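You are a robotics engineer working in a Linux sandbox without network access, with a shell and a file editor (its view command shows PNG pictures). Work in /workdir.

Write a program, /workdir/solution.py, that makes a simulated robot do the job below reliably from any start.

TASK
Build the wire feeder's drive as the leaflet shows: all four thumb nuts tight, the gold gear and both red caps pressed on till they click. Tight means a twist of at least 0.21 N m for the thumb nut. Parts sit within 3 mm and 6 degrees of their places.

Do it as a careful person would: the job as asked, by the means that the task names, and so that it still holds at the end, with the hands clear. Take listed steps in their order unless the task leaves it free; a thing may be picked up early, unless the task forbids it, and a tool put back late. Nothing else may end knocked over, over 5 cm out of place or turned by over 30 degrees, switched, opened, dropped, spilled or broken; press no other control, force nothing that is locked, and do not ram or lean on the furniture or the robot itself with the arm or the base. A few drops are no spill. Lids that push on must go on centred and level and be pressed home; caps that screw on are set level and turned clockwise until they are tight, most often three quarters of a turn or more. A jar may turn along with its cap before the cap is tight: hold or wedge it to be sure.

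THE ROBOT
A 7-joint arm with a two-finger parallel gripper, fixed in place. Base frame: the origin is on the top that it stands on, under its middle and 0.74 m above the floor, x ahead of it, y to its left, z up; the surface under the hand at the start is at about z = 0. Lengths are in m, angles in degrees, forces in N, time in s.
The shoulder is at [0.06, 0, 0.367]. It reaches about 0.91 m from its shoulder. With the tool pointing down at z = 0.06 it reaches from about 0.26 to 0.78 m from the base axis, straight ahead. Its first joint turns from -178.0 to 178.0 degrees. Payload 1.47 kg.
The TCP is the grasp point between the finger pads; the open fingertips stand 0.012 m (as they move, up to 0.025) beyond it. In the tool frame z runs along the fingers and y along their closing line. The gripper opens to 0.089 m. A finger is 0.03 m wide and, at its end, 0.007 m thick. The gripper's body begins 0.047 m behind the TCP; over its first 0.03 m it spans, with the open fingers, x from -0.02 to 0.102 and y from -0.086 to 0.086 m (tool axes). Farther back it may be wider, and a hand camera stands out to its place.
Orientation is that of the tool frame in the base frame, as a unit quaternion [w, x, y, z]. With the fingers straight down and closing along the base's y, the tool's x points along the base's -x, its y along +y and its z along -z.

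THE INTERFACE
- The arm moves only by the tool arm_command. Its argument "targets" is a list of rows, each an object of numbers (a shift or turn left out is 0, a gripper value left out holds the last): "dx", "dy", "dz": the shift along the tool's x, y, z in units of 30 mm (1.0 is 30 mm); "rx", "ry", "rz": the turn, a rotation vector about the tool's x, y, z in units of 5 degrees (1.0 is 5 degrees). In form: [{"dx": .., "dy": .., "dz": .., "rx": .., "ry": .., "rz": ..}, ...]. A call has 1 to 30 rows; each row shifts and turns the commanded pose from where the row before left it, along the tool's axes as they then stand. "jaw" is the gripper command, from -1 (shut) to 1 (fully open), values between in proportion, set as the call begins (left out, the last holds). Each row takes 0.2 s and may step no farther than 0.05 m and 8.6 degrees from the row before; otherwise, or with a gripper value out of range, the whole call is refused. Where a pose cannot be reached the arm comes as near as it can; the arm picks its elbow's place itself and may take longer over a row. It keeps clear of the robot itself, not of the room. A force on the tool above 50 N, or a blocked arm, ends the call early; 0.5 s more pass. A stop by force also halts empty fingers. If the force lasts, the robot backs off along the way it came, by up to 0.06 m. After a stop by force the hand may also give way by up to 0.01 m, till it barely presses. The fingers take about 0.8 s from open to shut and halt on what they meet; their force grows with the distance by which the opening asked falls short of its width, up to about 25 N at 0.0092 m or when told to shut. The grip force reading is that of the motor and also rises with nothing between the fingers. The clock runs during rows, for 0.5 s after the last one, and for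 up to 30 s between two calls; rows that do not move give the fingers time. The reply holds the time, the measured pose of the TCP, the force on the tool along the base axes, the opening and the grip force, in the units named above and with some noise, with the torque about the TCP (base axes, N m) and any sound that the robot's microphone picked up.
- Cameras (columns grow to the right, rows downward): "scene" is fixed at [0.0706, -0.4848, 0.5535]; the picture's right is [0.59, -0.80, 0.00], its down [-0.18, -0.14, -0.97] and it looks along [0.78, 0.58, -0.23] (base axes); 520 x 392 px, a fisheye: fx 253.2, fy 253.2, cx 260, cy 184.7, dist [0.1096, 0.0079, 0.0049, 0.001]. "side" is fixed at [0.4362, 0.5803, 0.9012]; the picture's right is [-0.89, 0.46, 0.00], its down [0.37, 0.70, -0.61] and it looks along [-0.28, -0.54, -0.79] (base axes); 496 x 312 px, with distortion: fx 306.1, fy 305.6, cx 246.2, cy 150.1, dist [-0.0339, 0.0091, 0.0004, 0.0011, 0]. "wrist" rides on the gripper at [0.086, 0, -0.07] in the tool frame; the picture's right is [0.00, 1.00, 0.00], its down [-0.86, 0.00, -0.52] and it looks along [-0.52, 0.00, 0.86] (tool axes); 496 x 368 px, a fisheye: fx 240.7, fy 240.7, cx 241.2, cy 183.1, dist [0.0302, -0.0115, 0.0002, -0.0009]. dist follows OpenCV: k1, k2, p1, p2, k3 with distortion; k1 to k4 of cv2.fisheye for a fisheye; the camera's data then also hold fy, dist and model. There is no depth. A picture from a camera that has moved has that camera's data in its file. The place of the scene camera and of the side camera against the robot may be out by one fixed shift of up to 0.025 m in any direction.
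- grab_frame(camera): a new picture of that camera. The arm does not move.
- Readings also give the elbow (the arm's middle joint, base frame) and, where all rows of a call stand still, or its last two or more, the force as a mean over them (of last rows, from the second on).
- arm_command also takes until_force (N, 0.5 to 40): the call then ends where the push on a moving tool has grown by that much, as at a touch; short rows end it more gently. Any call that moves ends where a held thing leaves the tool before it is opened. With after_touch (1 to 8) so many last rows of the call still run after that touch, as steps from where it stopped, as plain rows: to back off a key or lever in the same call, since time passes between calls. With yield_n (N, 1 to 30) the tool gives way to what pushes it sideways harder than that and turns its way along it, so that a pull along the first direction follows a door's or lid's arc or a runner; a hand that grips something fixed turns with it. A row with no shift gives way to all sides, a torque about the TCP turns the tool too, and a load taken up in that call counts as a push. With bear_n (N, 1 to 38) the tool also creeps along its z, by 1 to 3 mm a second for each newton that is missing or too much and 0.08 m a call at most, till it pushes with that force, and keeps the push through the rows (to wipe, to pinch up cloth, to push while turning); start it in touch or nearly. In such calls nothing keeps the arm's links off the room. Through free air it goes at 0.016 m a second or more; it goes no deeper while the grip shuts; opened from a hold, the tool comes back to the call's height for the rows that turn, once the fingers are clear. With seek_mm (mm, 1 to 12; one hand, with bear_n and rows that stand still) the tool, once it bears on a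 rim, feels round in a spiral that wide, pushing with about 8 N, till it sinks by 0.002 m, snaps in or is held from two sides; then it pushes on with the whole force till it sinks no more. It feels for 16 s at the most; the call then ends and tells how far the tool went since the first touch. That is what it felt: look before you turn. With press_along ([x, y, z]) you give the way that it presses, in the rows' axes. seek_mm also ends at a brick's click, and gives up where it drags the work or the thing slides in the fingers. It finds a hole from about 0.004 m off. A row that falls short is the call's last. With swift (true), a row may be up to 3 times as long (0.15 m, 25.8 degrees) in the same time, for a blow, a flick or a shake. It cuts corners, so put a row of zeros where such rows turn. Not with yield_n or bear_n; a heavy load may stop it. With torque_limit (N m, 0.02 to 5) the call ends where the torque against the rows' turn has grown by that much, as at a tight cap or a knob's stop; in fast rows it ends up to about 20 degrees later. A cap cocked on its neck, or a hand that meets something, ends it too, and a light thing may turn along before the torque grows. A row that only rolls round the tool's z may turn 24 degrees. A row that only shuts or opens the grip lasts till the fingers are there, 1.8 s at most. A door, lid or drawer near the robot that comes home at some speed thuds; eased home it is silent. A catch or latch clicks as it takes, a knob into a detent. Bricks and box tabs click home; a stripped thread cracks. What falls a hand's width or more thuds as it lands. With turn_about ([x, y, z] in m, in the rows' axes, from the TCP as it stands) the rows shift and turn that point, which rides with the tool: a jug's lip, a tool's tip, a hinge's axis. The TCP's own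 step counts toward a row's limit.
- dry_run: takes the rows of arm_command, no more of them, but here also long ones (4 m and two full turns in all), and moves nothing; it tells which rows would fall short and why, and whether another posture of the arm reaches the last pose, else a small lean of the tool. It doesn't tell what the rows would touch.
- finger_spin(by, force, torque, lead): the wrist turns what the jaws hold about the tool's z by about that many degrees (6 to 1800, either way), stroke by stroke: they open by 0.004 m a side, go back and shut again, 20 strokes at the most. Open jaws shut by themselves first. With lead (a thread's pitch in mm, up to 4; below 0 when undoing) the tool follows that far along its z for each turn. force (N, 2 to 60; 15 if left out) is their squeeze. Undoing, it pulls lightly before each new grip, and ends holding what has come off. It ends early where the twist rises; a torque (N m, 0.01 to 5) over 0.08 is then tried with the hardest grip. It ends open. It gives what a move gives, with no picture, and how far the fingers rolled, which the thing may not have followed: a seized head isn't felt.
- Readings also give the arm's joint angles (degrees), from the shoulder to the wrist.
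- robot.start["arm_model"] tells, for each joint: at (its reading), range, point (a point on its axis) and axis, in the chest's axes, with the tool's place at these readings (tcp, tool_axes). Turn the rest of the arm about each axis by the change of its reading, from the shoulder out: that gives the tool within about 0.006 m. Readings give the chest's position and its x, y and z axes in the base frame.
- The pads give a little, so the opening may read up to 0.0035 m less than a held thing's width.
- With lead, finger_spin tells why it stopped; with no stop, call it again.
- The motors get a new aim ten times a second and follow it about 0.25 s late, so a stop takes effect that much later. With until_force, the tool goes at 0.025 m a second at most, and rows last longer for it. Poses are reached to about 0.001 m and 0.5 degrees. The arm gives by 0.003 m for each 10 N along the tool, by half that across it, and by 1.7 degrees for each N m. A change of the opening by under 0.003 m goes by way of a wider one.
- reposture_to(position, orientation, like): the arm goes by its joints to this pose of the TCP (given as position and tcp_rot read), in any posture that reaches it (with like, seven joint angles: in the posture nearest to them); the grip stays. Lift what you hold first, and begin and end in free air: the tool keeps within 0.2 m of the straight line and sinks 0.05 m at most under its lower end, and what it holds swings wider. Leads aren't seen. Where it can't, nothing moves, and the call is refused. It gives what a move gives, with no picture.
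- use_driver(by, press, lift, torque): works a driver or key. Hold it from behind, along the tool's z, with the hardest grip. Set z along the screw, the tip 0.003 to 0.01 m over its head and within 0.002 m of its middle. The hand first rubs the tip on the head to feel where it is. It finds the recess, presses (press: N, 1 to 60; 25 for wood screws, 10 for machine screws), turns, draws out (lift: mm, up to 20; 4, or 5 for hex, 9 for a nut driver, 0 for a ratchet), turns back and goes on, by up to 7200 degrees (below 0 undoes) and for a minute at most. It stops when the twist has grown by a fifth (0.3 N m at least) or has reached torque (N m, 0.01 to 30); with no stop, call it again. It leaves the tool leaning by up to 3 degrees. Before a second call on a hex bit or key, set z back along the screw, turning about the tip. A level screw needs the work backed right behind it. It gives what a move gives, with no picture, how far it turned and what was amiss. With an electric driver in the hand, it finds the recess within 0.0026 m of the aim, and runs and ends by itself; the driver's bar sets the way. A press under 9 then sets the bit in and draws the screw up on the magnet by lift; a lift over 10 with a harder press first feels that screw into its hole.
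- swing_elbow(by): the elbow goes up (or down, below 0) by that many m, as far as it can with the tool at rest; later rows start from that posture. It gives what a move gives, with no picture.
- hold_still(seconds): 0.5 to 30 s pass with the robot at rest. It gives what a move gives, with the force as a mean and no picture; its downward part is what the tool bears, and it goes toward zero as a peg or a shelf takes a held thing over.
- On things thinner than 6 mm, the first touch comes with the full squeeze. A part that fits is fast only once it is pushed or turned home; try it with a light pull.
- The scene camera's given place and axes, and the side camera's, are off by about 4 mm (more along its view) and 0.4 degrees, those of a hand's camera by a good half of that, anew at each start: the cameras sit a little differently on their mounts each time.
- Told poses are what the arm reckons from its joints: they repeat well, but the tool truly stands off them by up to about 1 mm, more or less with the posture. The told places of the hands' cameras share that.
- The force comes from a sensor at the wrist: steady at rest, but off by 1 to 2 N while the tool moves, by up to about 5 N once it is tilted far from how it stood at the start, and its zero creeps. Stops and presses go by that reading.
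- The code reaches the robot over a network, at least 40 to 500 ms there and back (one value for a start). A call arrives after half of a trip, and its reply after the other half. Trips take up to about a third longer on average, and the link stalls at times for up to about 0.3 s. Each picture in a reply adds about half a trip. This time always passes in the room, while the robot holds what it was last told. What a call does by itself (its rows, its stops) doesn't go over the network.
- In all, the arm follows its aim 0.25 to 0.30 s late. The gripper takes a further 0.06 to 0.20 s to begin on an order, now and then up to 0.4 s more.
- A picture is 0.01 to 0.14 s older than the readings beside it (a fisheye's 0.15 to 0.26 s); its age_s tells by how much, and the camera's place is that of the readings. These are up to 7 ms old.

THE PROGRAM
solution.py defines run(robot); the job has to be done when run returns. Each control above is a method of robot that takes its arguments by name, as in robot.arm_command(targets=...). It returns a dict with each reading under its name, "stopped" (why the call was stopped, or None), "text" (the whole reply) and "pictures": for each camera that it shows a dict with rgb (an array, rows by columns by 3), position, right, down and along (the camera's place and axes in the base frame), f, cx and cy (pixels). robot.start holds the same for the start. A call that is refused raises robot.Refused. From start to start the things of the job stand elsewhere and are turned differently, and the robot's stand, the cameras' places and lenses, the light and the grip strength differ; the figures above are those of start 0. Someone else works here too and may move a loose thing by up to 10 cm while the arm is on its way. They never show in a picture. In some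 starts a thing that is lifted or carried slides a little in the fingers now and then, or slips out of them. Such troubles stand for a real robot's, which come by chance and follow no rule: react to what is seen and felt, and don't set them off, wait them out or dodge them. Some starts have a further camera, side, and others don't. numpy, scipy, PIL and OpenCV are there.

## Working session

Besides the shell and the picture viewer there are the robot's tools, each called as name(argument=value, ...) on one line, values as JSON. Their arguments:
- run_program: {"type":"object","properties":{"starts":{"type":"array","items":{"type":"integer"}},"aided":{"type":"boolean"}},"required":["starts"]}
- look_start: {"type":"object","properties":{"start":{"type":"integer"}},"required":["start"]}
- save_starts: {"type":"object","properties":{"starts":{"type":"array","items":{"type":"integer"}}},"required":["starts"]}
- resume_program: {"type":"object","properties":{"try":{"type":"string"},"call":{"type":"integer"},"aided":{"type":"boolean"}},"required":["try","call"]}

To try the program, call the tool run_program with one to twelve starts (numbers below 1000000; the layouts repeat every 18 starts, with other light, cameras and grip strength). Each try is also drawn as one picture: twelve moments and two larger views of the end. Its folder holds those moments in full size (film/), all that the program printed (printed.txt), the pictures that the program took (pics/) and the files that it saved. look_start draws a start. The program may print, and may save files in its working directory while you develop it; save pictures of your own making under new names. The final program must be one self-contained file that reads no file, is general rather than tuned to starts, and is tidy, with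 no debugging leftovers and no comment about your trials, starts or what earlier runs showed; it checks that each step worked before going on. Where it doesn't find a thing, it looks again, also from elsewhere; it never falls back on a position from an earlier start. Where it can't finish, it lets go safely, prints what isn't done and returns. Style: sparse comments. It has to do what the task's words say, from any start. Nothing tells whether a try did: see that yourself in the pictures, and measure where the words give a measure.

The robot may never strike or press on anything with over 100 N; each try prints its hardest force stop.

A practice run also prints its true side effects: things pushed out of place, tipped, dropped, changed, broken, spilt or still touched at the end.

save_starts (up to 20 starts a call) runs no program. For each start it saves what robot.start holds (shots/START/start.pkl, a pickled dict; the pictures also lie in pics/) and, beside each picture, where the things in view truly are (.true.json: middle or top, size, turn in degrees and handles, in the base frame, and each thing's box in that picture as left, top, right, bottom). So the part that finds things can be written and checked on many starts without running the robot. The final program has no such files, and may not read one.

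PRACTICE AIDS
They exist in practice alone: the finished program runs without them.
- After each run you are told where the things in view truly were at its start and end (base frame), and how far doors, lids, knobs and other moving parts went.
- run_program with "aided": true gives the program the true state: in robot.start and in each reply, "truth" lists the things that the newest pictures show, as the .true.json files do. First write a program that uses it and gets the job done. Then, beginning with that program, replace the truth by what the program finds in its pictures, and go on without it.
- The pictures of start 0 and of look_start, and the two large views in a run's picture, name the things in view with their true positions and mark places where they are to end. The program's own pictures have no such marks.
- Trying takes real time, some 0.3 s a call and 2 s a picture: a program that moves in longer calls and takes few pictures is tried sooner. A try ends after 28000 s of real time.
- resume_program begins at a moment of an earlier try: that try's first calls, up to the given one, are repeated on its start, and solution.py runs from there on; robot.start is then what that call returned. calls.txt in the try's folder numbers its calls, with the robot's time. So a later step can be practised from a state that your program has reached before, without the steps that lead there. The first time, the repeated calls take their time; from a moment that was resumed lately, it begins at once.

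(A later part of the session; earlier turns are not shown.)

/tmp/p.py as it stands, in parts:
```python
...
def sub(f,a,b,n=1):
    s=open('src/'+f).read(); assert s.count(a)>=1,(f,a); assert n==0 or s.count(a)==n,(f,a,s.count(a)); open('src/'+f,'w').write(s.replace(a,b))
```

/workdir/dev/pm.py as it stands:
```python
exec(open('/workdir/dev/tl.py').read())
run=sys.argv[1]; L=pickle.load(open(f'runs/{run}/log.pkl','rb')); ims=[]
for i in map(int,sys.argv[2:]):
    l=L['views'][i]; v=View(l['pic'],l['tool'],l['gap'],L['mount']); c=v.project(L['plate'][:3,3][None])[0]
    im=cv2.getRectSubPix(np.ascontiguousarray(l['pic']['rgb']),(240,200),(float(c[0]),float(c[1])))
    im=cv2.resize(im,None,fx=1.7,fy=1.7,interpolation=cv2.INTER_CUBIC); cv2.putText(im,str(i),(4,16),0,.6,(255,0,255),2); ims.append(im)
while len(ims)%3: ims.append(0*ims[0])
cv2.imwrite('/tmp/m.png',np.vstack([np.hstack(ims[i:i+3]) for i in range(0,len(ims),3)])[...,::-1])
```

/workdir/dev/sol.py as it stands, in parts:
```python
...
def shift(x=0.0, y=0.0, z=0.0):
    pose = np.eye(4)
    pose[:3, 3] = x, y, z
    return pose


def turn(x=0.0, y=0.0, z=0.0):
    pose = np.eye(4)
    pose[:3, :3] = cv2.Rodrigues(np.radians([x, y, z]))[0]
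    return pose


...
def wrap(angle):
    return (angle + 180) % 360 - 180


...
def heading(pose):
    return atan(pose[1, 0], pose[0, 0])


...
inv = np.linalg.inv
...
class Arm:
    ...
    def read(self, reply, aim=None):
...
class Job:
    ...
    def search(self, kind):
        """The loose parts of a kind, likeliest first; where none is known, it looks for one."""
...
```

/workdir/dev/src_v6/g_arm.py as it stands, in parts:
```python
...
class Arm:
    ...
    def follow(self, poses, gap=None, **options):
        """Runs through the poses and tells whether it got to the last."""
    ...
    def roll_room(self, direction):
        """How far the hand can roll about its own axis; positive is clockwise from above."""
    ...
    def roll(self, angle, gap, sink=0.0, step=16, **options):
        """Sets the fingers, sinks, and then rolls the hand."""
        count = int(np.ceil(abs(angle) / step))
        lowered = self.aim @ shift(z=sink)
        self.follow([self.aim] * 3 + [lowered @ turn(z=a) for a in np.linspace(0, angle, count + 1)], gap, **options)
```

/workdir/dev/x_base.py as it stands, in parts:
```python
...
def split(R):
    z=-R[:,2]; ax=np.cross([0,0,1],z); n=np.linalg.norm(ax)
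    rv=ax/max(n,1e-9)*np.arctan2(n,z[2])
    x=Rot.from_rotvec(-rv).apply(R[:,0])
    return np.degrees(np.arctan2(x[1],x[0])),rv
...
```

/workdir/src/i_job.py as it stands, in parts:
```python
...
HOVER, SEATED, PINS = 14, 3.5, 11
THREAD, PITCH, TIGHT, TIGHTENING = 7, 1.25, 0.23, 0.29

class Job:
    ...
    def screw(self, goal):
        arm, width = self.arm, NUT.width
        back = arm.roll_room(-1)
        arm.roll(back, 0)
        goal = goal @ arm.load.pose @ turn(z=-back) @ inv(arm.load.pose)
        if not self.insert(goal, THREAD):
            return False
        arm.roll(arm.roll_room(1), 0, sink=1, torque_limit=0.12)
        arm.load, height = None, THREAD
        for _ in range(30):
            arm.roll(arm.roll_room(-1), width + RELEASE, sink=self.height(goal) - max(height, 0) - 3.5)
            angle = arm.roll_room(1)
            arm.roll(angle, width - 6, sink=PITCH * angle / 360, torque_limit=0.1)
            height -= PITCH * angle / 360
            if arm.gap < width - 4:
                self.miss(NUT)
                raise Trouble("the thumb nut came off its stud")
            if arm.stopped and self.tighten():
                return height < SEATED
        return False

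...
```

run_program(starts=[0,1,2,3,5,6,11,13], aided=true)

```text
start 0: the program ran to its end; ended at 1238 s after 578 calls; force stops 0; side effects: none; picture: runs/044_start0/film.png
truly, at the start (base frame, m): inlet guide middle [0.357, -0.084, 0.02], turned -138.0 degrees; middle guide middle [0.067, 0.405, 0.02], turned -7.0 degrees; outlet guide middle [0.272, -0.227, 0.02], turned -57.0 degrees; roll gear middle [0.316, 0.267, 0.014], turned 176.0 degrees; grooved roll middle [0.326, 0.182, 0.006], turned 101.0 degrees; pressure arm middle [0.397, 0.245, 0.019], turned -121.0 degrees; pressure roll middle [0.386, 0.099, 0.006], turned 180.0 degrees; roll gear middle [0.298, -0.155, 0.014], turned 121.0 degrees; grooved roll middle [0.116, -0.352, 0.006], turned 38.0 degrees; pressure arm middle [0.173, 0.183, 0.019], turned -142.0 degrees; pressure roll middle [0.28, -0.326, 0.006], turned 127.0 degrees; drive gear middle [0.23, 0.327, 0.012], turned 43.0 degrees; roll cap middle [0.246, 0.405, 0.008], turned -13.0 degrees; thumb nut middle [0.334, 0.353, 0.009], turned 176.0 degrees; thumb nut middle [0.056, 0.298, 0.009], turned 131.0 degrees; roll cap middle [0.172, -0.365, 0.008], turned -9.0 degrees
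truly, at the end (base frame, m): inlet guide middle [0.258, 0.088, 0.058], turned -90.0 degrees; middle guide middle [0.258, 0.015, 0.058], turned -90.0 degrees; outlet guide middle [0.258, -0.057, 0.058], turned -89.0 degrees; roll gear middle [0.316, 0.267, 0.014], turned 176.0 degrees; grooved roll middle [0.326, 0.182, 0.006], turned 101.0 degrees; pressure arm middle [0.397, 0.245, 0.019], turned -121.0 degrees; pressure roll middle [0.386, 0.099, 0.006], turned 180.0 degrees; roll gear middle [0.298, -0.155, 0.014], turned 121.0 degrees; grooved roll middle [0.116, -0.352, 0.006], turned 38.0 degrees; pressure arm middle [0.173, 0.183, 0.019], turned -142.0 degrees; pressure roll middle [0.28, -0.326, 0.006], turned 127.0 degrees; drive gear middle [0.28, 0.05, 0.058], turned -58.0 degrees; roll cap middle [0.246, 0.405, 0.008], turned -13.0 degrees; thumb nut middle [0.334, 0.353, 0.009], turned 176.0 degrees; thumb nut middle [0.056, 0.298, 0.009], turned 131.0 degrees; roll cap middle [0.172, -0.365, 0.008], turned -9.0 degrees
Not home: drive gear, roll gear, roll gear, pressure arm, pr
|3 s0.78 drag s0.80 drag s0.80 drag s0.78 drag s0.78 drag s0.80 drag s0.77 drag s0.78 gear was found.x8 of its aim. gear was found.x5
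max err 1.3
sim 1238 s, real 1174 s, 578 calls

start 1: the program ran to its end; ended at 2310 s after 1043 calls; force stops 0; side effects: none; picture: runs/044_start1/film.png
truly, at the start (base frame, m): inlet guide middle [0.675, 0.201, 0.02], turned 166.0 degrees; middle guide middle [0.315, 0.106, 0.02], turned -71.0 degrees; outlet guide middle [0.259, -0.256, 0.02], turned -153.0 degrees; roll gear middle [0.451, -0.009, 0.014], turned -15.0 degrees; grooved roll middle [0.53, 0.055, 0.006], turned 174.0 degrees; pressure arm middle [0.419, 0.322, 0.019], turned 172.0 degrees; pressure roll middle [0.489, 0.186, 0.006], turned 121.0 degrees; roll gear middle [0.248, -0.418, 0.014], turned 46.0 degrees; grooved roll middle [0.07, -0.323, 0.006], turned 143.0 degrees; pressure arm middle [0.245, 0.112, 0.019], turned 22.0 degrees; pressure roll middle [0.146, -0.279, 0.006], turned -11.0 degrees; drive gear middle [0.416, 0.061, 0.012], turned 121.0 degrees; roll cap middle [0.24, 0.212, 0.008], turned 47.0 degrees; thumb nut middle [0.591, 0.002, 0.009], turned -166.0 degrees; thumb nut middle [0.6, 0.163, 0.009], turned 17.0 degrees; roll cap middle [0.265, -0.317, 0.008], turned 47.0 degrees
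truly, at the end (base frame, m): inlet guide middle [0.35, -0.015, 0.058], turned -137.0 degrees; middle guide middle [0.299, -0.069, 0.061], turned -136.0 degrees; outlet guide middle [0.248, -0.117, 0.058], turned -136.0 degrees; roll gear middle [0.309, -0.028, 0.06], turned -20.0 degrees; grooved roll middle [0.309, -0.027, 0.068], turned -147.0 degrees; pressure arm middle [0.279, -0.13, 0.065], turned 65.0 degrees; pressure roll middle [0.489, 0.186, 0.006], turned 121.0 degrees; roll gear middle [0.261, -0.075, 0.06], turned 91.0 degrees; grooved roll middle [0.261, -0.076, 0.068], turned -66.0 degrees; pressure arm middle [0.364, -0.045, 0.065], turned -156.0 degrees; pressure roll middle [0.146, -0.279, 0.006], turned -11.0 degrees; drive gear middle [0.27, -0.037, 0.058], turned 110.0 degrees; roll cap middle [0.254, 0.244, 0.008], turned 9.0 degrees; thumb nut middle [0.387, -0.035, 0.07], turned 179.0 degrees; thumb nut middle [0.261, -0.076, 0.083], turned 95.0 degrees; roll cap middle [0.265, -0.317, 0.008], turned 47.0 degrees
Not home: thumb nut, pressure roll, pressure roll, red cap, 
|8 s0.76 |9 s0.81 drag s0.59 drag s0.59x2 KNOCKED inl s0.60 |10 s- |11 s0.81 drag s0.84 drag s0.77 s- |12 s0.77 drag s0.79 drag s0.82 drag s0.78 drag s0.79 drag s0.80 drag s0.80 drag s0.82 drag nut was found.x15
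OFF middle guide [-1.  -3.5  3.2] -1 13
max err 4.9
sim 2310 s, real 1983 s, 1043 calls

start 2: the program ran to its end; ended at 2586 s after 1187 calls; force stops 0; side effects: none; picture: runs/044_start2/film.png
truly, at the start (base frame, m): inlet guide middle [0.622, 0.155, 0.02], turned -63.0 degrees; middle guide middle [0.515, 0.135, 0.02], turned -131.0 degrees; outlet guide middle [0.313, -0.311, 0.02], turned 11.0 degrees; roll gear middle [0.531, 0.217, 0.014], turned 86.0 degrees; grooved roll middle [0.67, 0.354, 0.006], turned -25.0 degrees; pressure arm middle [0.356, -0.142, 0.019], turned 70.0 degrees; pressure roll middle [0.278, 0.163, 0.006], turned -50.0 degrees; roll gear middle [0.291, -0.39, 0.014], turned 14.0 degrees; grooved roll middle [0.425, -0.163, 0.006], turned -130.0 degrees; pressure arm middle [0.218, -0.122, 0.019], turned -161.0 degrees; pressure roll middle [-0.044, -0.22, 0.006], turned 86.0 degrees; drive gear middle [0.642, 0.254, 0.012], turned -77.0 degrees; roll cap middle [0.555, 0.07, 0.008], turned 163.0 degrees; thumb nut middle [0.515, 0.041, 0.009], turned -24.0 degrees; thumb nut middle [0.327, 0.222, 0.009], turned 62.0 degrees; roll cap middle [0.083, -0.226, 0.008], turned 36.0 degrees
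truly, at the end (base frame, m): inlet guide middle [0.421, 0.056, 0.058], turned -135.0 degrees; middle guide middle [0.368, 0.003, 0.059], turned 45.0 degrees; outlet guide middle [0.319, -0.046, 0.058], turned -136.0 degrees; roll gear middle [0.379, 0.043, 0.06], turned 159.0 degrees; grooved roll middle [0.385, 0.025, 0.077], turned -121.0 degrees; pressure arm middle [0.349, -0.059, 0.065], turned 67.0 degrees; pressure roll middle [0.278, 0.163, 0.006], turned -50.0 degrees; roll gear middle [0.332, -0.005, 0.06], turned 69.0 degrees; grooved roll middle [0.379, 0.044, 0.068], turned 109.0 degrees; pressure arm middle [0.434, 0.025, 0.065], turned -155.0 degrees; pressure roll middle [-0.044, -0.22, 0.006], turned 86.0 degrees; drive gear middle [0.341, 0.034, 0.058], turned 135.0 degrees; roll cap middle [0.555, 0.07, 0.008], turned 163.0 degrees; thumb nut middle [0.515, 0.041, 0.009], turned -24.0 degrees; thumb nut middle [0.327, 0.222, 0.009], turned 62.0 degrees; roll cap middle [0.083, -0.226, 0.008], turned 36.0 degrees
Not home: grooved roll, thumb nut, thumb nut, thumb nut, thu
|1 s0.74 |2 s0.61 drag s0.71 drag |3 s0.64 KNOCKED mid s0.66 drag s0.70 drag s0.73 drag s0.68 drag s0.73 |4 s- |5 s0.61 |6 |7 |8 s0.78x2 where it was. |9 s0.54 s- roll was found.x12
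OFF middle guide [-2.2 -1.4  1.2] 0 10
max err 2.8
sim 2586 s, real 1999 s, 1187 calls

start 3: the program ran to its end; ended at 1234 s after 552 calls; force stops 0; side effects: feed gear on the floor; picture: runs/044_start3/film.png
truly, at the start (base frame, m): inlet guide middle [0.349, 0.18, 0.02], turned 171.0 degrees; middle guide middle [0.394, 0.078, 0.02], turned 140.0 degrees; outlet guide middle [0.45, -0.01, 0.02], turned -50.0 degrees; roll gear middle [0.315, 0.232, 0.014], turned 22.0 degrees; grooved roll middle [0.374, 0.348, 0.006], turned 123.0 degrees; pressure arm middle [0.469, 0.162, 0.019], turned 139.0 degrees; pressure roll middle [0.465, 0.411, 0.006], turned 170.0 degrees; roll gear middle [0.209, -0.296, 0.014], turned 151.0 degrees; grooved roll middle [0.076, -0.3, 0.006], turned 144.0 degrees; pressure roll middle [0.169, -0.196, 0.006], turned 48.0 degrees; drive gear middle [0.506, 0.067, 0.012], turned -4.0 degrees; roll cap middle [0.431, -0.046, 0.008], turned 140.0 degrees; thumb nut middle [0.487, 0.332, 0.009], turned 28.0 degrees; thumb nut middle [0.545, 0.233, 0.009], turned 99.0 degrees; roll cap middle [0.353, -0.085, 0.008], turned -73.0 degrees; thumb nut middle [0.255, -0.174, 0.009], turned -119.0 degrees
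truly, at the end (base frame, m): inlet guide middle [0.314, 0.091, 0.058], turned -135.0 degrees; middle guide middle [0.264, 0.04, 0.058], turned -135.0 degrees; outlet guide middle [0.213, -0.011, 0.058], turned -135.0 degrees; roll gear middle [-0.821, -0.235, -0.72], turned 53.0 degrees; grooved roll middle [0.374, 0.348, 0.006], turned 123.0 degrees; pressure arm middle [0.469, 0.162, 0.019], turned 139.0 degrees; pressure roll middle [0.465, 0.411, 0.006], turned 170.0 degrees; roll gear middle [0.273, 0.079, 0.06], turned -44.0 degrees; grooved roll middle [0.076, -0.3, 0.006], turned 144.0 degrees; pressure roll middle [0.169, -0.196, 0.006], turned 48.0 degrees; drive gear middle [0.234, 0.07, 0.058], turned 147.0 degrees; roll cap middle [0.431, -0.046, 0.008], turned 140.0 degrees; thumb nut middle [0.487, 0.332, 0.009], turned 28.0 degrees; thumb nut middle [0.545, 0.233, 0.009], turned 99.0 degrees; roll cap middle [0.353, -0.085, 0.008], turned -73.0 degrees; thumb nut middle [0.255, -0.174, 0.009], turned -119.0 degrees
Not home: roll gear, pressure arm, pressure arm, grooved rol
|2 drag where it lies. drag where it lies. drag where it lies. drag where it lies. |3 s0.73 |4 s- drag where it lies. drag where it lies. drag where it lies. drag where it lies. drag where it lies. drag where it lies. drag where it lies. drag where it lies. drag where it lies. drag where it lies. drag where it lies. drag where it lies. drag where it lies. drag where it lies. drag where it lies.
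max err 1.7
sim 1233 s, real 1043 s, 552 calls

start 5: the program ran to its end; ended at 3480 s after 1353 calls; force stops 0; side effects: none; picture: runs/044_start5/film.png
truly, at the start (base frame, m): inlet guide middle [-0.013, 0.65, 0.02], turned 115.0 degrees; middle guide middle [0.363, 0.505, 0.02], turned -160.0 degrees; outlet guide middle [0.364, 0.31, 0.02], turned 59.0 degrees; roll gear middle [0.093, 0.458, 0.014], turned 91.0 degrees; grooved roll middle [0.205, 0.668, 0.006], turned 66.0 degrees; pressure arm middle [0.403, 0.675, 0.019], turned -1.0 degrees; pressure roll middle [0.201, 0.741, 0.006], turned -97.0 degrees; roll gear middle [0.203, 0.094, 0.014], turned 46.0 degrees; grooved roll middle [0.243, -0.029, 0.006], turned 57.0 degrees; pressure arm middle [0.237, 0.252, 0.019], turned -122.0 degrees; pressure roll middle [0.34, 0.189, 0.006], turned -84.0 degrees; drive gear middle [0.422, 0.322, 0.012], turned 48.0 degrees; roll cap middle [0.177, 0.562, 0.008], turned -8.0 degrees; thumb nut middle [0.368, 0.56, 0.009], turned -85.0 degrees; thumb nut middle [0.315, 0.756, 0.009], turned 32.0 degrees; roll cap middle [0.475, 0.138, 0.008], turned -113.0 degrees
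truly, at the end (base frame, m): inlet guide middle [0.257, 0.487, 0.058], turned -90.0 degrees; middle guide middle [0.258, 0.415, 0.058], turned -90.0 degrees; outlet guide middle [0.258, 0.343, 0.058], turned -90.0 degrees; roll gear middle [0.238, 0.381, 0.06], turned 73.0 degrees; grooved roll middle [0.237, 0.382, 0.068], turned 43.0 degrees; pressure arm middle [0.289, 0.355, 0.065], turned 110.0 degrees; pressure roll middle [0.279, 0.381, 0.068], turned -118.0 degrees; roll gear middle [0.238, 0.449, 0.06], turned 111.0 degrees; grooved roll middle [0.238, 0.449, 0.068], turned 127.0 degrees; pressure arm middle [0.289, 0.475, 0.065], turned -110.0 degrees; pressure roll middle [0.279, 0.449, 0.068], turned 176.0 degrees; drive gear middle [0.216, 0.415, 0.058], turned 178.0 degrees; roll cap middle [0.279, 0.448, 0.082], turned -125.0 degrees; thumb nut middle [0.298, 0.499, 0.07], turned -163.0 degrees; thumb nut middle [0.238, 0.381, 0.086], turned -164.0 degrees; roll cap middle [0.279, 0.381, 0.082], turned -71.0 degrees
The drive is built.
in the fingers. didn't go home. of its aim. s- |8 s0.83 s- |9 s- in the fingers. |10 |11 s0.74 drag s0.72 s0.73 s0.71x2 drag s0.67 drag s0.70x2 drag |12 s0.80 drag s0.79 drag s0.83 drag s0.80 s0.67 drag s0.66 |13 s0.88 |14 s0.55 |15 |16 s0.77 drag |17 s0.66
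OFF thumb nut [ 0.4 -0.3  3.5] 0 0
max err 3.5
sim 3479 s, real 2544 s, 1353 calls

start 6: the program ran to its end; ended at 1776 s after 829 calls; force stops 0; side effects: none; picture: runs/044_start6/film.png
truly, at the start (base frame, m): inlet guide middle [0.564, 0.089, 0.02], turned -48.0 degrees; middle guide middle [0.695, 0.291, 0.02], turned 140.0 degrees; outlet guide middle [0.149, -0.255, 0.02], turned 19.0 degrees; roll gear middle [0.508, 0.282, 0.014], turned -165.0 degrees; grooved roll middle [0.661, 0.349, 0.006], turned 107.0 degrees; pressure arm middle [0.732, 0.415, 0.019], turned -25.0 degrees; pressure roll middle [0.674, 0.143, 0.006], turned -21.0 degrees; roll gear middle [0.443, -0.017, 0.014], turned 2.0 degrees; grooved roll middle [0.553, 0.026, 0.006], turned 9.0 degrees; pressure arm middle [0.208, -0.074, 0.019], turned 16.0 degrees; pressure roll middle [0.347, -0.219, 0.006], turned -18.0 degrees; drive gear middle [0.575, 0.521, 0.012], turned -125.0 degrees; roll cap middle [0.358, 0.304, 0.008], turned 104.0 degrees; thumb nut middle [0.543, 0.232, 0.009], turned 146.0 degrees; thumb nut middle [0.614, 0.213, 0.009], turned -132.0 degrees; roll cap middle [0.224, -0.164, 0.008], turned -140.0 degrees
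truly, at the end (base frame, m): inlet guide middle [0.456, 0.162, 0.058], turned -135.0 degrees; middle guide middle [0.405, 0.111, 0.058], turned 45.0 degrees; outlet guide middle [0.354, 0.06, 0.058], turned -135.0 degrees; roll gear middle [0.367, 0.101, 0.06], turned -179.0 degrees; grooved roll middle [0.367, 0.101, 0.068], turned 85.0 degrees; pressure arm middle [0.469, 0.132, 0.065], turned -157.0 degrees; pressure roll middle [0.674, 0.143, 0.006], turned -21.0 degrees; roll gear middle [0.415, 0.149, 0.06], turned 27.0 degrees; grooved roll middle [0.415, 0.149, 0.068], turned 104.0 degrees; pressure arm middle [0.384, 0.047, 0.065], turned 67.0 degrees; pressure roll middle [0.444, 0.121, 0.068], turned -162.0 degrees; drive gear middle [0.376, 0.14, 0.058], turned -152.0 degrees; roll cap middle [0.358, 0.304, 0.008], turned 104.0 degrees; thumb nut middle [0.415, 0.149, 0.083], turned -63.0 degrees; thumb nut middle [0.367, 0.101, 0.083], turned 66.0 degrees; roll cap middle [0.224, -0.164, 0.008], turned -140.0 degrees
Not home: pressure roll, red cap, red cap.
didn't go home. |11 |12 off its stud. |13 |14 s- drag where it lies. drag where it lies. drag where it lies. drag where it lies. drag where it lies. drag where it lies. drag where it lies. drag where it lies. drag where it lies. drag where it lies. drag where it lies. drag where it lies. drag where it lies. drag where it lies. drag where it lies.
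max err 1.6
sim 1776 s, real 1553 s, 829 calls

start 11: the program ran to its end; ended at 2376 s after 1112 calls; force stops 0; side effects: feed cap on the floor; picture: runs/044_start11/film.png
truly, at the start (base frame, m): inlet guide middle [0.221, 0.405, 0.02], turned 94.0 degrees; middle guide middle [0.221, 0.452, 0.02], turned 91.0 degrees; outlet guide middle [0.424, 0.241, 0.02], turned 44.0 degrees; roll gear middle [0.262, 0.535, 0.014], turned -3.0 degrees; grooved roll middle [0.137, 0.554, 0.006], turned 162.0 degrees; pressure arm middle [0.126, 0.26, 0.019], turned -76.0 degrees; pressure roll middle [0.481, 0.456, 0.006], turned -124.0 degrees; roll gear middle [0.449, -0.229, 0.014], turned -107.0 degrees; grooved roll middle [0.195, -0.115, 0.006], turned 43.0 degrees; pressure arm middle [0.33, 0.003, 0.019], turned 59.0 degrees; pressure roll middle [0.421, 0.006, 0.006], turned -87.0 degrees; drive gear middle [0.35, 0.356, 0.012], turned -134.0 degrees; roll cap middle [0.157, 0.396, 0.008], turned 79.0 degrees; thumb nut middle [0.029, 0.362, 0.009], turned 149.0 degrees; thumb nut middle [0.352, 0.282, 0.009], turned 171.0 degrees; roll cap middle [0.379, -0.148, 0.008], turned 111.0 degrees
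truly, at the end (base frame, m): inlet guide middle [0.258, 0.287, 0.058], turned -90.0 degrees; middle guide middle [0.258, 0.215, 0.058], turned 90.0 degrees; outlet guide middle [0.258, 0.143, 0.058], turned -90.0 degrees; roll gear middle [0.238, 0.249, 0.06], turned -65.0 degrees; grooved roll middle [0.238, 0.25, 0.068], turned 174.0 degrees; pressure arm middle [0.288, 0.275, 0.065], turned -112.0 degrees; pressure roll middle [0.278, 0.249, 0.068], turned -124.0 degrees; roll gear middle [0.238, 0.181, 0.06], turned -36.0 degrees; grooved roll middle [0.237, 0.181, 0.068], turned 65.0 degrees; pressure arm middle [0.289, 0.155, 0.065], turned 110.0 degrees; pressure roll middle [0.28, 0.181, 0.068], turned 102.0 degrees; drive gear middle [0.217, 0.215, 0.058], turned -133.0 degrees; roll cap middle [0.218, -0.314, -0.731], turned 48.0 degrees; thumb nut middle [0.238, 0.249, 0.083], turned -92.0 degrees; thumb nut middle [0.238, 0.181, 0.083], turned -65.0 degrees; roll cap middle [0.278, 0.249, 0.082], turned -180.0 degrees
Not home: red cap.
|10 s0.76 drag s0.76 drag s0.72 drag s0.78 KNOCKED mid s0.62 drag s- |11 |12 s- |13 s0.73 |14 s0.65 drag s0.69 |15 s0.67 |16 s0.56 |17 s- cap was found.x14
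max err 2.0
sim 2376 s, real 1960 s, 1112 calls

start 13: the program ran to its end; ended at 2458 s after 1173 calls; force stops 0; side effects: none; picture: runs/044_start13/film.png
truly, at the start (base frame, m): inlet guide middle [0.509, 0.018, 0.02], turned 41.0 degrees; middle guide middle [0.565, -0.036, 0.02], turned 54.0 degrees; outlet guide middle [0.217, -0.155, 0.02], turned 32.0 degrees; roll gear middle [0.648, 0.324, 0.014], turned -122.0 degrees; grooved roll middle [0.402, 0.167, 0.006], turned -124.0 degrees; pressure arm middle [0.425, 0.311, 0.019], turned 142.0 degrees; pressure roll middle [0.577, 0.056, 0.006], turned -98.0 degrees; roll gear middle [0.335, -0.222, 0.014], turned 43.0 degrees; grooved roll middle [0.015, -0.325, 0.006], turned 159.0 degrees; pressure arm middle [0.288, -0.41, 0.019], turned 135.0 degrees; pressure roll middle [0.39, -0.16, 0.006], turned 151.0 degrees; drive gear middle [0.584, 0.226, 0.012], turned 87.0 degrees; roll cap middle [0.441, -0.069, 0.008], turned 79.0 degrees; thumb nut middle [0.52, 0.131, 0.009], turned 98.0 degrees; thumb nut middle [0.497, -0.08, 0.009], turned 88.0 degrees; roll cap middle [0.274, -0.257, 0.008], turned -156.0 degrees
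truly, at the end (base frame, m): inlet guide middle [0.385, 0.021, 0.058], turned -135.0 degrees; middle guide middle [0.334, -0.03, 0.058], turned -135.0 degrees; outlet guide middle [0.284, -0.081, 0.058], turned -136.0 degrees; roll gear middle [0.344, 0.007, 0.06], turned -112.0 degrees; grooved roll middle [0.297, -0.04, 0.068], turned -84.0 degrees; pressure arm middle [0.399, -0.01, 0.065], turned -156.0 degrees; pressure roll middle [0.577, 0.055, 0.006], turned -98.0 degrees; roll gear middle [0.297, -0.04, 0.06], turned 127.0 degrees; grooved roll middle [0.344, 0.007, 0.068], turned 133.0 degrees; pressure arm middle [0.313, -0.094, 0.065], turned 67.0 degrees; pressure roll middle [0.39, -0.16, 0.006], turned 151.0 degrees; drive gear middle [0.305, -0.001, 0.058], turned 110.0 degrees; roll cap middle [0.462, -0.096, 0.008], turned 62.0 degrees; thumb nut middle [0.344, 0.008, 0.083], turned 120.0 degrees; thumb nut middle [0.422, 0.001, 0.07], turned -113.0 degrees; roll cap middle [0.274, -0.257, 0.008], turned -156.0 degrees
Not home: thumb nut, pressure roll, pressure roll, red cap, 
|2 s0.66 drag s0.64 |3 s- |4 s0.64 drag s- |5 drag where it lies. |6 s0.71 |7 |8 s0.76 drag s0.73 drag s0.70 drag s0.71 drag s- |10 s-x2 |12 s- nut was found.x15
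max err 1.2
sim 2458 s, real 2004 s, 1173 calls
```

```bash
cd /workdir; last(){ grep -E " stray " runs/$1/out.txt | tail -1 | awk '{print $5-3, $5-2, $5-1}'; }; for r in 0 1 2 6 13; do python3 dev/pm.py 044_start$r $(last 044_start$r); cp /tmp/m.png /tmp/m$r.png; done; python3 -c "
import cv2,numpy as np
cv2.imwrite('/tmp/m.png',np.vstack([cv2.imread('/tmp/m%d.png'%i) for i in (0,1,2,6,13)]))"
```

```text
(no output)
```

View /tmp/m.png

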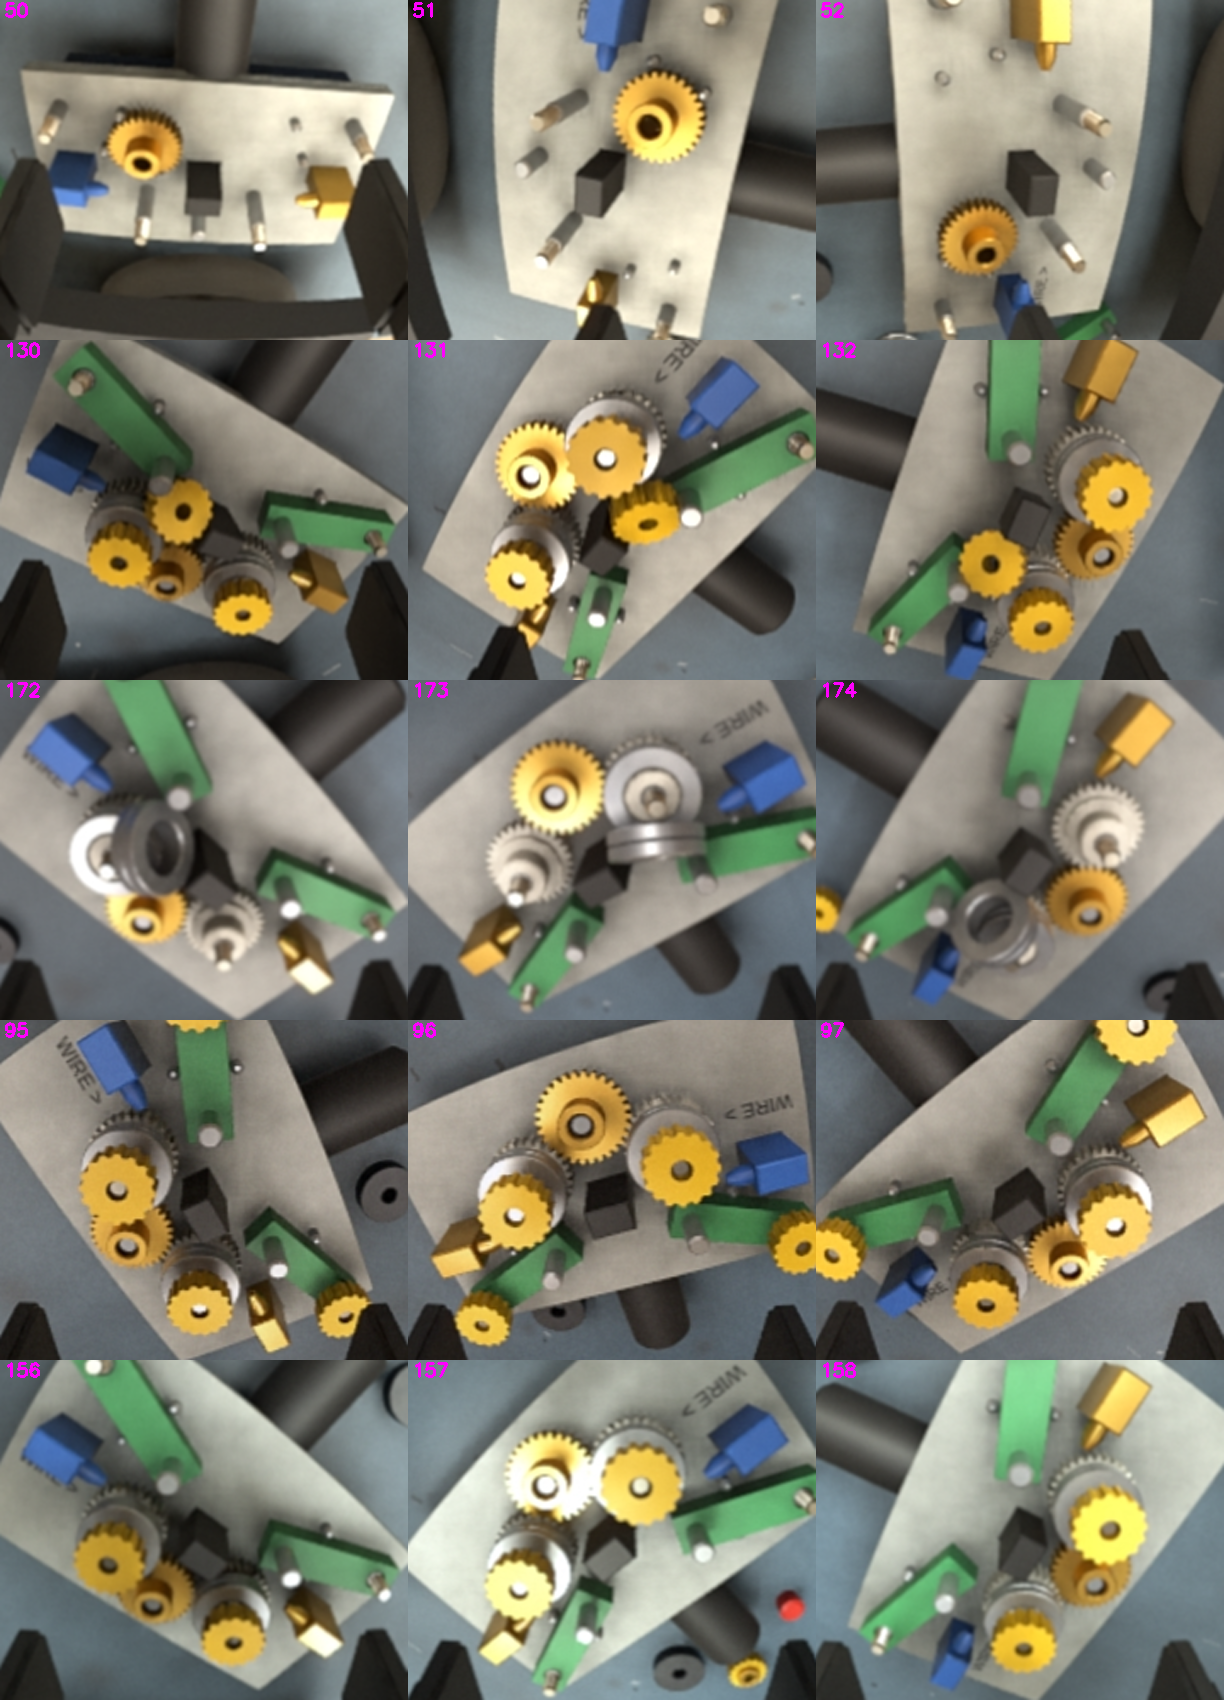

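```bash
cd /workdir && f=runs/044_start5/out.txt; a=$(grep -n "===== step 11" $f | tail -1 | cut -d: -f1); b=$(grep -n "===== step 12" $f | head -1 | cut -d: -f1); sed -n "${a},${b}p" $f | sed -E "s/\[-?[0-9]+, -?[0-9]+, -?[0-9]+, .*[0-9]\]//" | cut -c1-175 | tail -42
```

```text
1753.7 ===== step 11 thumb nut 0.1s [([65.0, 421.0, 102.0, -55.0], -10.0)]
1756.2 #689 arm 8 rz50 {'jaw': 1.0} [ 81.3 589.3 190.1] F [-0.1, -0.8, -0.5] Tz 0.0 gap 88.7/0.0    
1757.6 #691 pic 116
1757.6 found 0.7s 
         red cap [177.2 562.1   7.7] yaw -0 lean 0 sc 0.92+0.08 
         thumb nut [ 80.  580.3   8.5] yaw -0 lean 0 sc 0.82+0.08
1757.6 grip 0.0s thumb nut [ 80.  580.3   8.5] yaw -0 lean 0 sc 0.82+0.08 ([88.0, 581.0, 28.0, -48.0, -0.0, 0.0], -9.9, '')
1760.8 #692 arm 4 rz-2 {'jaw': -0.08} [ 80.  581.9  78.5] F [-0.2, -0.4, 0.2] Tz 0.0 gap 40.8/0.0    
1762.1 #694 pic 117
1762.1 found 0.3s 
         red cap [177.  562.1   7.7] yaw -0 lean 0 sc 0.86+0.10 
         thumb nut [ 80.  580.2   8.5] yaw 0 lean 0 sc 0.82+0.10
1762.1 grip 0.0s thumb nut [ 80.  580.2   8.5] yaw 0 lean 0 sc 0.82+0.10 ([88.0, 581.0, 28.0, -48.0, -0.0, 0.0], -9.9, '')
1764.3 #695 arm 1 rz-0 {'jaw': -0.08} [ 79.8 580.6  78.2] F [-0.2, -0.7, -0.5] Tz 0.0 gap 40.8/0.0    
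1767.2 #696 arm 6 rz0 {'until_force': 5} [ 79.6 580.8  28.8] F [-0.1, -0.7, -0.3] Tz 0.0 gap 40.8/0.0    
1768.7 #697 arm 1 rz0 {'jaw': -1.0} [ 79.8 580.6  28.7] F [-0.3, -0.7, -0.3] Tz 0.0 gap 28.6/23.7    
1771.8 #698 arm 11 rz30  [238.1 381.3 130.5] F [-0.2, -0.7, -0.5] Tz 0.0 gap 28.6/24.1    
1773.1 #700 pic 118
1773.1 load [-0.1 -0. ]
1773.1 goal [238.  381.3 102.7] plate shift [0.18, 0.02, 0.01]
1778.2 #701 arm 18 rz-210 {'jaw': -1.0} [238.4 381.7 130. ] F [-0.3, -0.6, -0.6] Tz 0.0 gap 28.6/23.8    
1780.4 #702 arm 4 rz0 {'until_force': 5} [238.1 381.2 110.3] F [-0.3, -0.5, 0.1] Tz -0.01 gap 28.6/24.3  row 4: the force on the tool changed by as much a  
1780.4 touch at 7.6
1780.4 seated [0.5 0.1 7.6]
1783.6 #703 arm 22 rz280 {'torque_limit': 0.12, 'jaw': -1.0} [237.7 381.5 110.5] F [-2.4, 0.9, 0.0] Tz 0.0 gap 28.6/23.7  row 12: the torque grew by the amount asked; the   
1786.9 #704 arm 11 rz-100 {'jaw': -0.21} [238.6 380.8 112.8] F [-0.1, -0.7, -0.7] Tz 0.0 gap 34.3/0.2    
1793.0 #705 arm 23 rz290 {'torque_limit': 0.1, 'jaw': -0.48} [237.8 381.4 111.9] F [-1.5, 2.0, -0.5] Tz 0.03 gap 27.9/13.7    
1798.3 #706 arm 21 rz-270 {'jaw': -0.21} [237.9 380.6 112.1] F [-0.4, -0.6, -0.8] Tz 0.01 gap 35.4/0.0    
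1805.0 #707 arm 21 rz270 {'torque_limit': 0.1, 'jaw': -0.48} [237.7 381.1 111.4] F [0.0, 0.4, -0.1] Tz -0.02 gap 27.5/13.7    
1810.5 #708 arm 21 rz-270 {'jaw': -0.21} [238.3 381.  110.6] F [-0.1, -0.6, -0.3] Tz 0.0 gap 35.4/0.0    
1814.8 #709 arm 21 rz270 {'torque_limit': 0.1, 'jaw': -0.48} [237.8 380.7 110.4] F [-0.1, -0.4, -0.1] Tz -0.05 gap 27.5/14.2  row 15: the torque grew by the amount asked; the 
1818.1 #710 arm 10 rz-90 {'jaw': -0.21} [237.5 380.5 110.7] F [-0.3, -0.9, -0.6] Tz 0.0 gap 35.4/0.1    
1819.5 #711 arm 1 rz0 {'jaw': -1.0} [237.9 381.  110.8] F [1.1, 0.7, -0.6] Tz 0.0 gap 27.5/24.2    
1826.2 #712 arm 29 rz100 {'torque_limit': 0.29, 'jaw': -1.0} [238.  381.3 110.5] F [-0.4, -0.5, -0.4] Tz 0.03 gap 27.5/23.7    
1830.5 #713 arm 16 rz-180 {'jaw': -0.21} [237.8 380.4 110.2] F [-0.2, -0.5, -0.3] Tz 0.0 gap 34.7/0.1    
1834.7 #714 arm 23 rz290 {'torque_limit': 0.1, 'jaw': -0.48} [237.7 381.1 110.1] F [-0.6, -0.6, 0.1] Tz -0.03 gap 27.5/13.7  row 11: the torque grew by the amount asked; the  
1837.8 #715 arm 10 rz-90 {'jaw': -0.21} [238.  381.2 110.1] F [-0.1, -0.3, -0.5] Tz 0.0 gap 35.4/0.0    
1839.3 #716 arm 1 rz0 {'jaw': -1.0} [238.1 381.2 110. ] F [0.6, -0.4, 0.0] Tz -0.01 gap 27.5/23.9    
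1845.8 #717 arm 29 rz100 {'torque_limit': 0.29, 'jaw': -1.0} [238.  380.7 109.8] F [-0.7, -1.4, -0.1] Tz -0.02 gap 27.5/24.4  row 28: the torque grew by the amount asked; the 
1847.0 #718 arm 1 rz0 {'jaw': -0.21} [238.1 380.8 109.8] F [-0.1, -0.3, -0.4] Tz 0.01 gap 34.7/0.0    
1849.6 #719 arm 8 rz0  [237.8 380.3 159.6] F [0.0, -0.3, -0.5] Tz 0.0 gap 34.7/0.0    
1849.6 ===== step 12 thumb nut 0.0s [([65.0, 553.0, 90.0, -4.0], -10.0)]
```

```bash
cd /workdir && for r in 5 6; do f=runs/044_start$r/out.txt; grep -B16 -A3 -m1 "didn't go home" $f | sed -E "s/\[-?[0-9]+, -?[0-9]+, -?[0-9]+, .*[0-9]\]//" | cut -c1-165; echo; done
```

```text
 145.4 #66 arm 5 rz-0 {'until_force': 5} [ 18.6 386.7  45.9] F [-0.1, 0.0, 0.2] Tz 0.0 gap 25.5/0.0    
 146.9 #67 arm 1 rz0 {'jaw': -1.0} [ 18.7 387.   46.2] F [0.0, -0.3, 0.2] Tz 0.0 gap 13.9/23.7    
 153.8 #68 arm 30 rz187  [257.8 336.8 105.7] F [-0.4, -0.3, -1.1] Tz 0.0 gap 13.9/24.3    
 155.2 #70 pic 17
 155.2 load [1.5 0. ]
 155.2 goal [257.4 338.7  84.2] plate shift [-0.26, -0.07, -0.01]
 157.5 #71 arm 4 rz0 {'until_force': 5} [257.5 338.8  97.2] F [-0.3, -0.7, 0.5] Tz -0.01 gap 13.9/23.4  row 3: the force on the tool changed by as much a  
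 157.5 touch at 13.0
 162.1 #72 arm 3 rz0 {'bear_n': 10, 'seek_mm': 3} [257.3 335.9  89. ] F [0.3, 0.1, 0.7] Tz -0.01 gap 13.9/24.6  row 3: it sank and bears again, or is held from t  
 163.6 #73 arm 2 rz0 {'until_force': 5} [257.4 336.   89. ] F [0.1, -0.4, 0.6] Tz -0.01 gap 13.9/23.7  row 2: the force on the tool changed by as much a  
 181.1 #74 arm 3 rz0 {'bear_n': 10, 'seek_mm': 2} [257.2 335.7  89. ] F [3.4, 3.3, 7.3] Tz 0.06 gap 13.9/23.8    
 182.5 #75 arm 2 rz0 {'until_force': 5} [257.  335.5  89.1] F [0.2, 0.1, 0.7] Tz 0.01 gap 13.9/24.3  row 2: the force on the tool changed by as much a  
 200.0 #76 arm 3 rz0 {'bear_n': 10, 'seek_mm': 4} [257.7 336.4  89. ] F [-0.4, -1.1, 0.7] Tz -0.01 gap 13.9/24.2    
 201.4 #77 arm 2 rz-0 {'until_force': 5} [257.7 336.4  89. ] F [-1.0, -0.9, 0.6] Tz -0.01 gap 13.9/24.3  row 2: the force on the tool changed by as much a  
 201.4 seated [ 0.3 -2.3  4.8]
 203.2 #78 arm 3 rz0 {'until_force': 15} [259.  336.9 111. ] F [-0.2, -0.1, -1.2] Tz -0.01 gap 13.9/23.8    
 203.2 TROUBLE the outlet guide didn't go home
 209.1 #79 arm 24 rz-169  [118.1 326.5 255.6] F [0.2, -0.3, -1.1] Tz -0.01 gap 13.9/23.8    
 211.0 #80 rep 0 rz0  [132.  480.1 206.1] F [0.2, -0.6, -1.2] Tz 0.03 gap 13.9/23.5    
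 211.0 REFUSED reposture_to it found no way there; nothing moved {'position': [0.09191993819876709, 0.45619996491989284, 0.20544644074423749], 'orientation': [-0.181

  95.8 #58 arm 1 rz0 {'jaw': -1.0} [ 155.  -252.7   46.4] F [-0.2, 0.3, 0.6] Tz -0.01 gap 13.9/27.5    
 102.5 #59 arm 30 rz-205  [349.3  54.4 156. ] F [0.5, 0.2, -1.5] Tz -0.01 gap 13.9/28.2    
 103.4 #60 arm 2 rz-0  [349.2  54.6 106.6] F [0.0, 0.1, -1.3] Tz -0.01 gap 13.9/28.0    
 104.5 #62 pic 14
 104.5 load [0.1 0.1]
 104.5 goal [349.2  55.1  84.8] plate shift [0.25, 0.07, 0.35]
 106.2 #63 arm 4 rz-0 {'until_force': 5} [349.3  54.9  97. ] F [0.0, -0.4, 0.5] Tz -0.01 gap 13.9/27.8  row 3: the force on the tool changed by as much a  
 106.2 touch at 12.2
 109.3 #64 arm 3 rz0 {'bear_n': 10, 'seek_mm': 3} [350.1  55.3  89.2] F [0.4, 0.7, 0.6] Tz -0.02 gap 13.9/27.9  row 3: it sank and bears again, or is held from t  
 110.5 #65 arm 2 rz0 {'until_force': 5} [350.1  55.4  89.2] F [0.2, 0.7, 0.6] Tz -0.02 gap 13.9/27.7  row 2: the force on the tool changed by as much a  
 127.7 #66 arm 3 rz0 {'bear_n': 10, 'seek_mm': 2} [349.6  55.4  89.2] F [3.2, 3.3, 6.4] Tz 0.09 gap 13.9/27.8    
 128.8 #67 arm 2 rz0 {'until_force': 5} [349.2  55.5  89.5] F [1.9, 3.1, -0.2] Tz -0.02 gap 13.9/28.2  row 2: the force on the tool changed by as much a  
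 146.0 #68 arm 3 rz0 {'bear_n': 10, 'seek_mm': 4} [351.   55.7  89.3] F [0.9, 1.7, 5.2] Tz 0.0 gap 13.9/27.9    
 147.2 #69 arm 2 rz0 {'until_force': 5} [350.9  55.9  89.3] F [2.4, 1.2, -0.2] Tz 0.0 gap 13.9/28.1  row 2: the force on the tool changed by as much a  
 147.2 seated [1.7 0.8 4.5]
 148.6 #70 arm 3 rz0 {'until_force': 15} [349.6  54.4 110.8] F [0.0, 0.2, -1.3] Tz -0.02 gap 13.9/27.2    
 148.6 TROUBLE the outlet guide didn't go home
 151.3 #71 arm 10 rz-13  [256.8 315.1  96. ] F [0.0, 0.1, -1.1] Tz -0.02 gap 13.9/27.8    
 153.9 #72 arm 6 rz-0 {'until_force': 4} [257.  315.1  54.4] F [-0.2, -0.5, 0.5] Tz -0.01 gap 13.9/28.0  row 5: the force on the tool changed by as much a  
 155.1 #73 arm 1 rz0 {'jaw': -0.55} [257.  315.1  54.4] F [0.2, 0.3, 0.3] Tz -0.01 gap 20.4/0.2    
```

```bash
cd /workdir && cat > dev/nt.py <<'E'
import re,glob,numpy as np
R=[]
for f in sorted(glob.glob('runs/03[4-9]*/out.txt')+glob.glob('runs/04*/out.txt')):
    for blk in open(f).read().split('===== step')[1:]:
        if 'thumb nut' not in blk[:20] or '0.29' not in blk or 'TROUBLE' in blk: continue
        m=re.findall(r'seated \[.* (\S+)\s*\]',blk)
        if not m: continue
        tot=0;n=0
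        for rows,rz,rest in re.findall(r"arm (\d+) rz(\d+) \{'torque_limit'(.*)",blk):
            k=re.search(r'row (\d+)',rest); tot+=int(rz)*(max(0,int(k[1])-4.5)/(int(rows)-4) if k else 1); n+='0.29' in rest[:8]
        R.append((float(m[0]),float(m[0])-1.25*tot/360,n,f[5:-8]))
a=np.array([r[:3] for r in R]); print(len(a),np.percentile(a,[0,1,5,50,95,99,100],axis=0).round(1).T)
print([(round(r[0],1),round(r[1],1),r[2],r[3]) for r in sorted(R,key=lambda r:-r[1])[:8]])
print([(round(r[0],1),round(r[1],1),r[2],r[3]) for r in sorted(R,key=lambda r:r[1])[:4]])
E
python3 dev/nt.py
```

```text
135 [[ 4.9  5.1  5.8  7.1  8.   9.1  9.6]
 [-2.7 -2.5 -1.9 -0.5  0.3  1.8  3.7]
 [ 1.   1.   1.   1.   1.   1.7  3. ]]
[(7.6, 3.7, 2, '044_start5'), (9.6, 2.0, 1, '035_start181'), (9.1, 1.4, 1, '034_start165'), (8.6, 0.9, 1, '034_start162'), (8.2, 0.5, 1, '035_start183'), (9.0, 0.4, 1, '034_start173'), (8.1, 0.4, 1, '041_start182'), (8.1, 0.3, 1, '035_start178')]
[(4.9, -2.7, 1, '034_start170'), (5.0, -2.6, 1, '044_start1'), (5.2, -2.5, 1, '034_start167'), (5.3, -2.4, 1, '044_start1')]
```

```bash
cd /workdir && python3 - <<'E'
exec(open('/tmp/p.py').read())
J='i_job.py'
sub('g_arm.py','''        """Sets the fingers, sinks, and then rolls the hand."""
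        count = int(np.ceil(abs(angle) / step))
        lowered = self.aim @ shift(z=sink)
        self.follow([self.aim] * 3 + [lowered @ turn(z=a) for a in np.linspace(0, angle, count + 1)], gap, **options)
''','''        """Sets the fingers, sinks, and then rolls the hand; tells how far it got."""
        count = int(np.ceil(abs(angle) / step))
        lowered = self.aim @ shift(z=sink)
        self.follow([self.aim] * 3 + [lowered @ turn(z=a) for a in np.linspace(0, angle, count + 1)], gap, **options)
        return angle / 2 + wrap(heading(inv(lowered) @ self.pose) - angle / 2)
''')
sub(J,'''        arm.roll(arm.roll_room(1), 0, sink=1, torque_limit=0.12)
        arm.load, height = None, THREAD
''','''        height = THREAD - PITCH * arm.roll(arm.roll_room(1), 0, sink=1, torque_limit=0.12) / 360
        arm.load = None
''')
sub(J,'''            arm.roll(angle, width - 6, sink=PITCH * angle / 360, torque_limit=0.1)
            height -= PITCH * angle / 360
''','''            height -= PITCH * arm.roll(angle, width - 6, sink=PITCH * angle / 360, torque_limit=0.1) / 360
''')
sub(J,'return height < SEATED','return height < 2.5')
sub(J,'TIGHTENING = 7, 1.25','TIGHTENING = 7.6, 1.25')
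E
grep -E " grip | stray " runs/044_start0/out.txt | tail -4 | cut -c1-150; grep -E " grip " runs/044_start1/out.txt | tail -1 | cut -c1-150;  grep -E " grip " runs/044_start6/out.txt | tail -2 | cut -c1-150; grep -E " grip " runs/044_start3/out.txt | grep None | cut -c1-150 | sed -n '1p;8p;$p'; grep -m1 " plate " runs/044_start{0,3,6}/out.txt | cut -c1-90
```

```text
 609.0 stray 19.0s 3 49 drive gear [280.8  50.7  57. ] yaw 71 lean 1 sc 0.77+0.00
 609.0 grip 0.7s drive gear [280.8  50.7  57. ] yaw 71 lean 1 sc 0.77+0.00 None
 673.2 stray 18.6s 3 53 drive gear [281.7  49.8  57.3] yaw 60 lean 0 sc 0.78+0.00
 673.2 grip 0.7s drive gear [281.7  49.8  57.3] yaw 60 lean 0 sc 0.78+0.00 ([12.0, 234.0, 71.0, -24.0, 0.0, -0.0], 13.9, 'slanted')
2092.2 grip 0.0s thumb nut [344.1 325.1   8.5] yaw -0 lean 0 sc 0.81+0.10 ([49.0, 432.0, 28.0, -49.0, -0.0, 0.0], -10.0, '')
1764.3 grip 0.2s pressure roll [101.   92.9   6. ] yaw -0 lean 0 sc 0.37+0.01 None
1764.3 grip 0.2s pressure roll [105.  -80.2   6. ] yaw 0 lean 0 sc 0.37+0.03 None
 287.7 grip 0.4s inlet guide [293.9 -49.7  18. ] yaw -21 lean 90 sc 0.62+0.04 None
1076.3 grip 0.1s roll gear [ 334.8 -276.4   16.4] yaw 2 lean 119 sc 0.42+0.02 None
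1220.0 grip 0.1s roll gear [ 334.8 -276.4   16.4] yaw 2 lean 119 sc 0.42+0.02 None
runs/044_start0/out.txt:  62.5 plate [259.1  15.3  46. ] -89.94 mount [-0.3 -1.   0.2] [0.
runs/044_start3/out.txt:  77.0 plate [264.4  39.7  46. ] -135.01 mount [ 3.3  3.3 -1.7] [-
runs/044_start6/out.txt:  66.0 plate [404.3 110.6  46. ] -134.88 mount [ 1.3 -0.8 -0.7] [-
```

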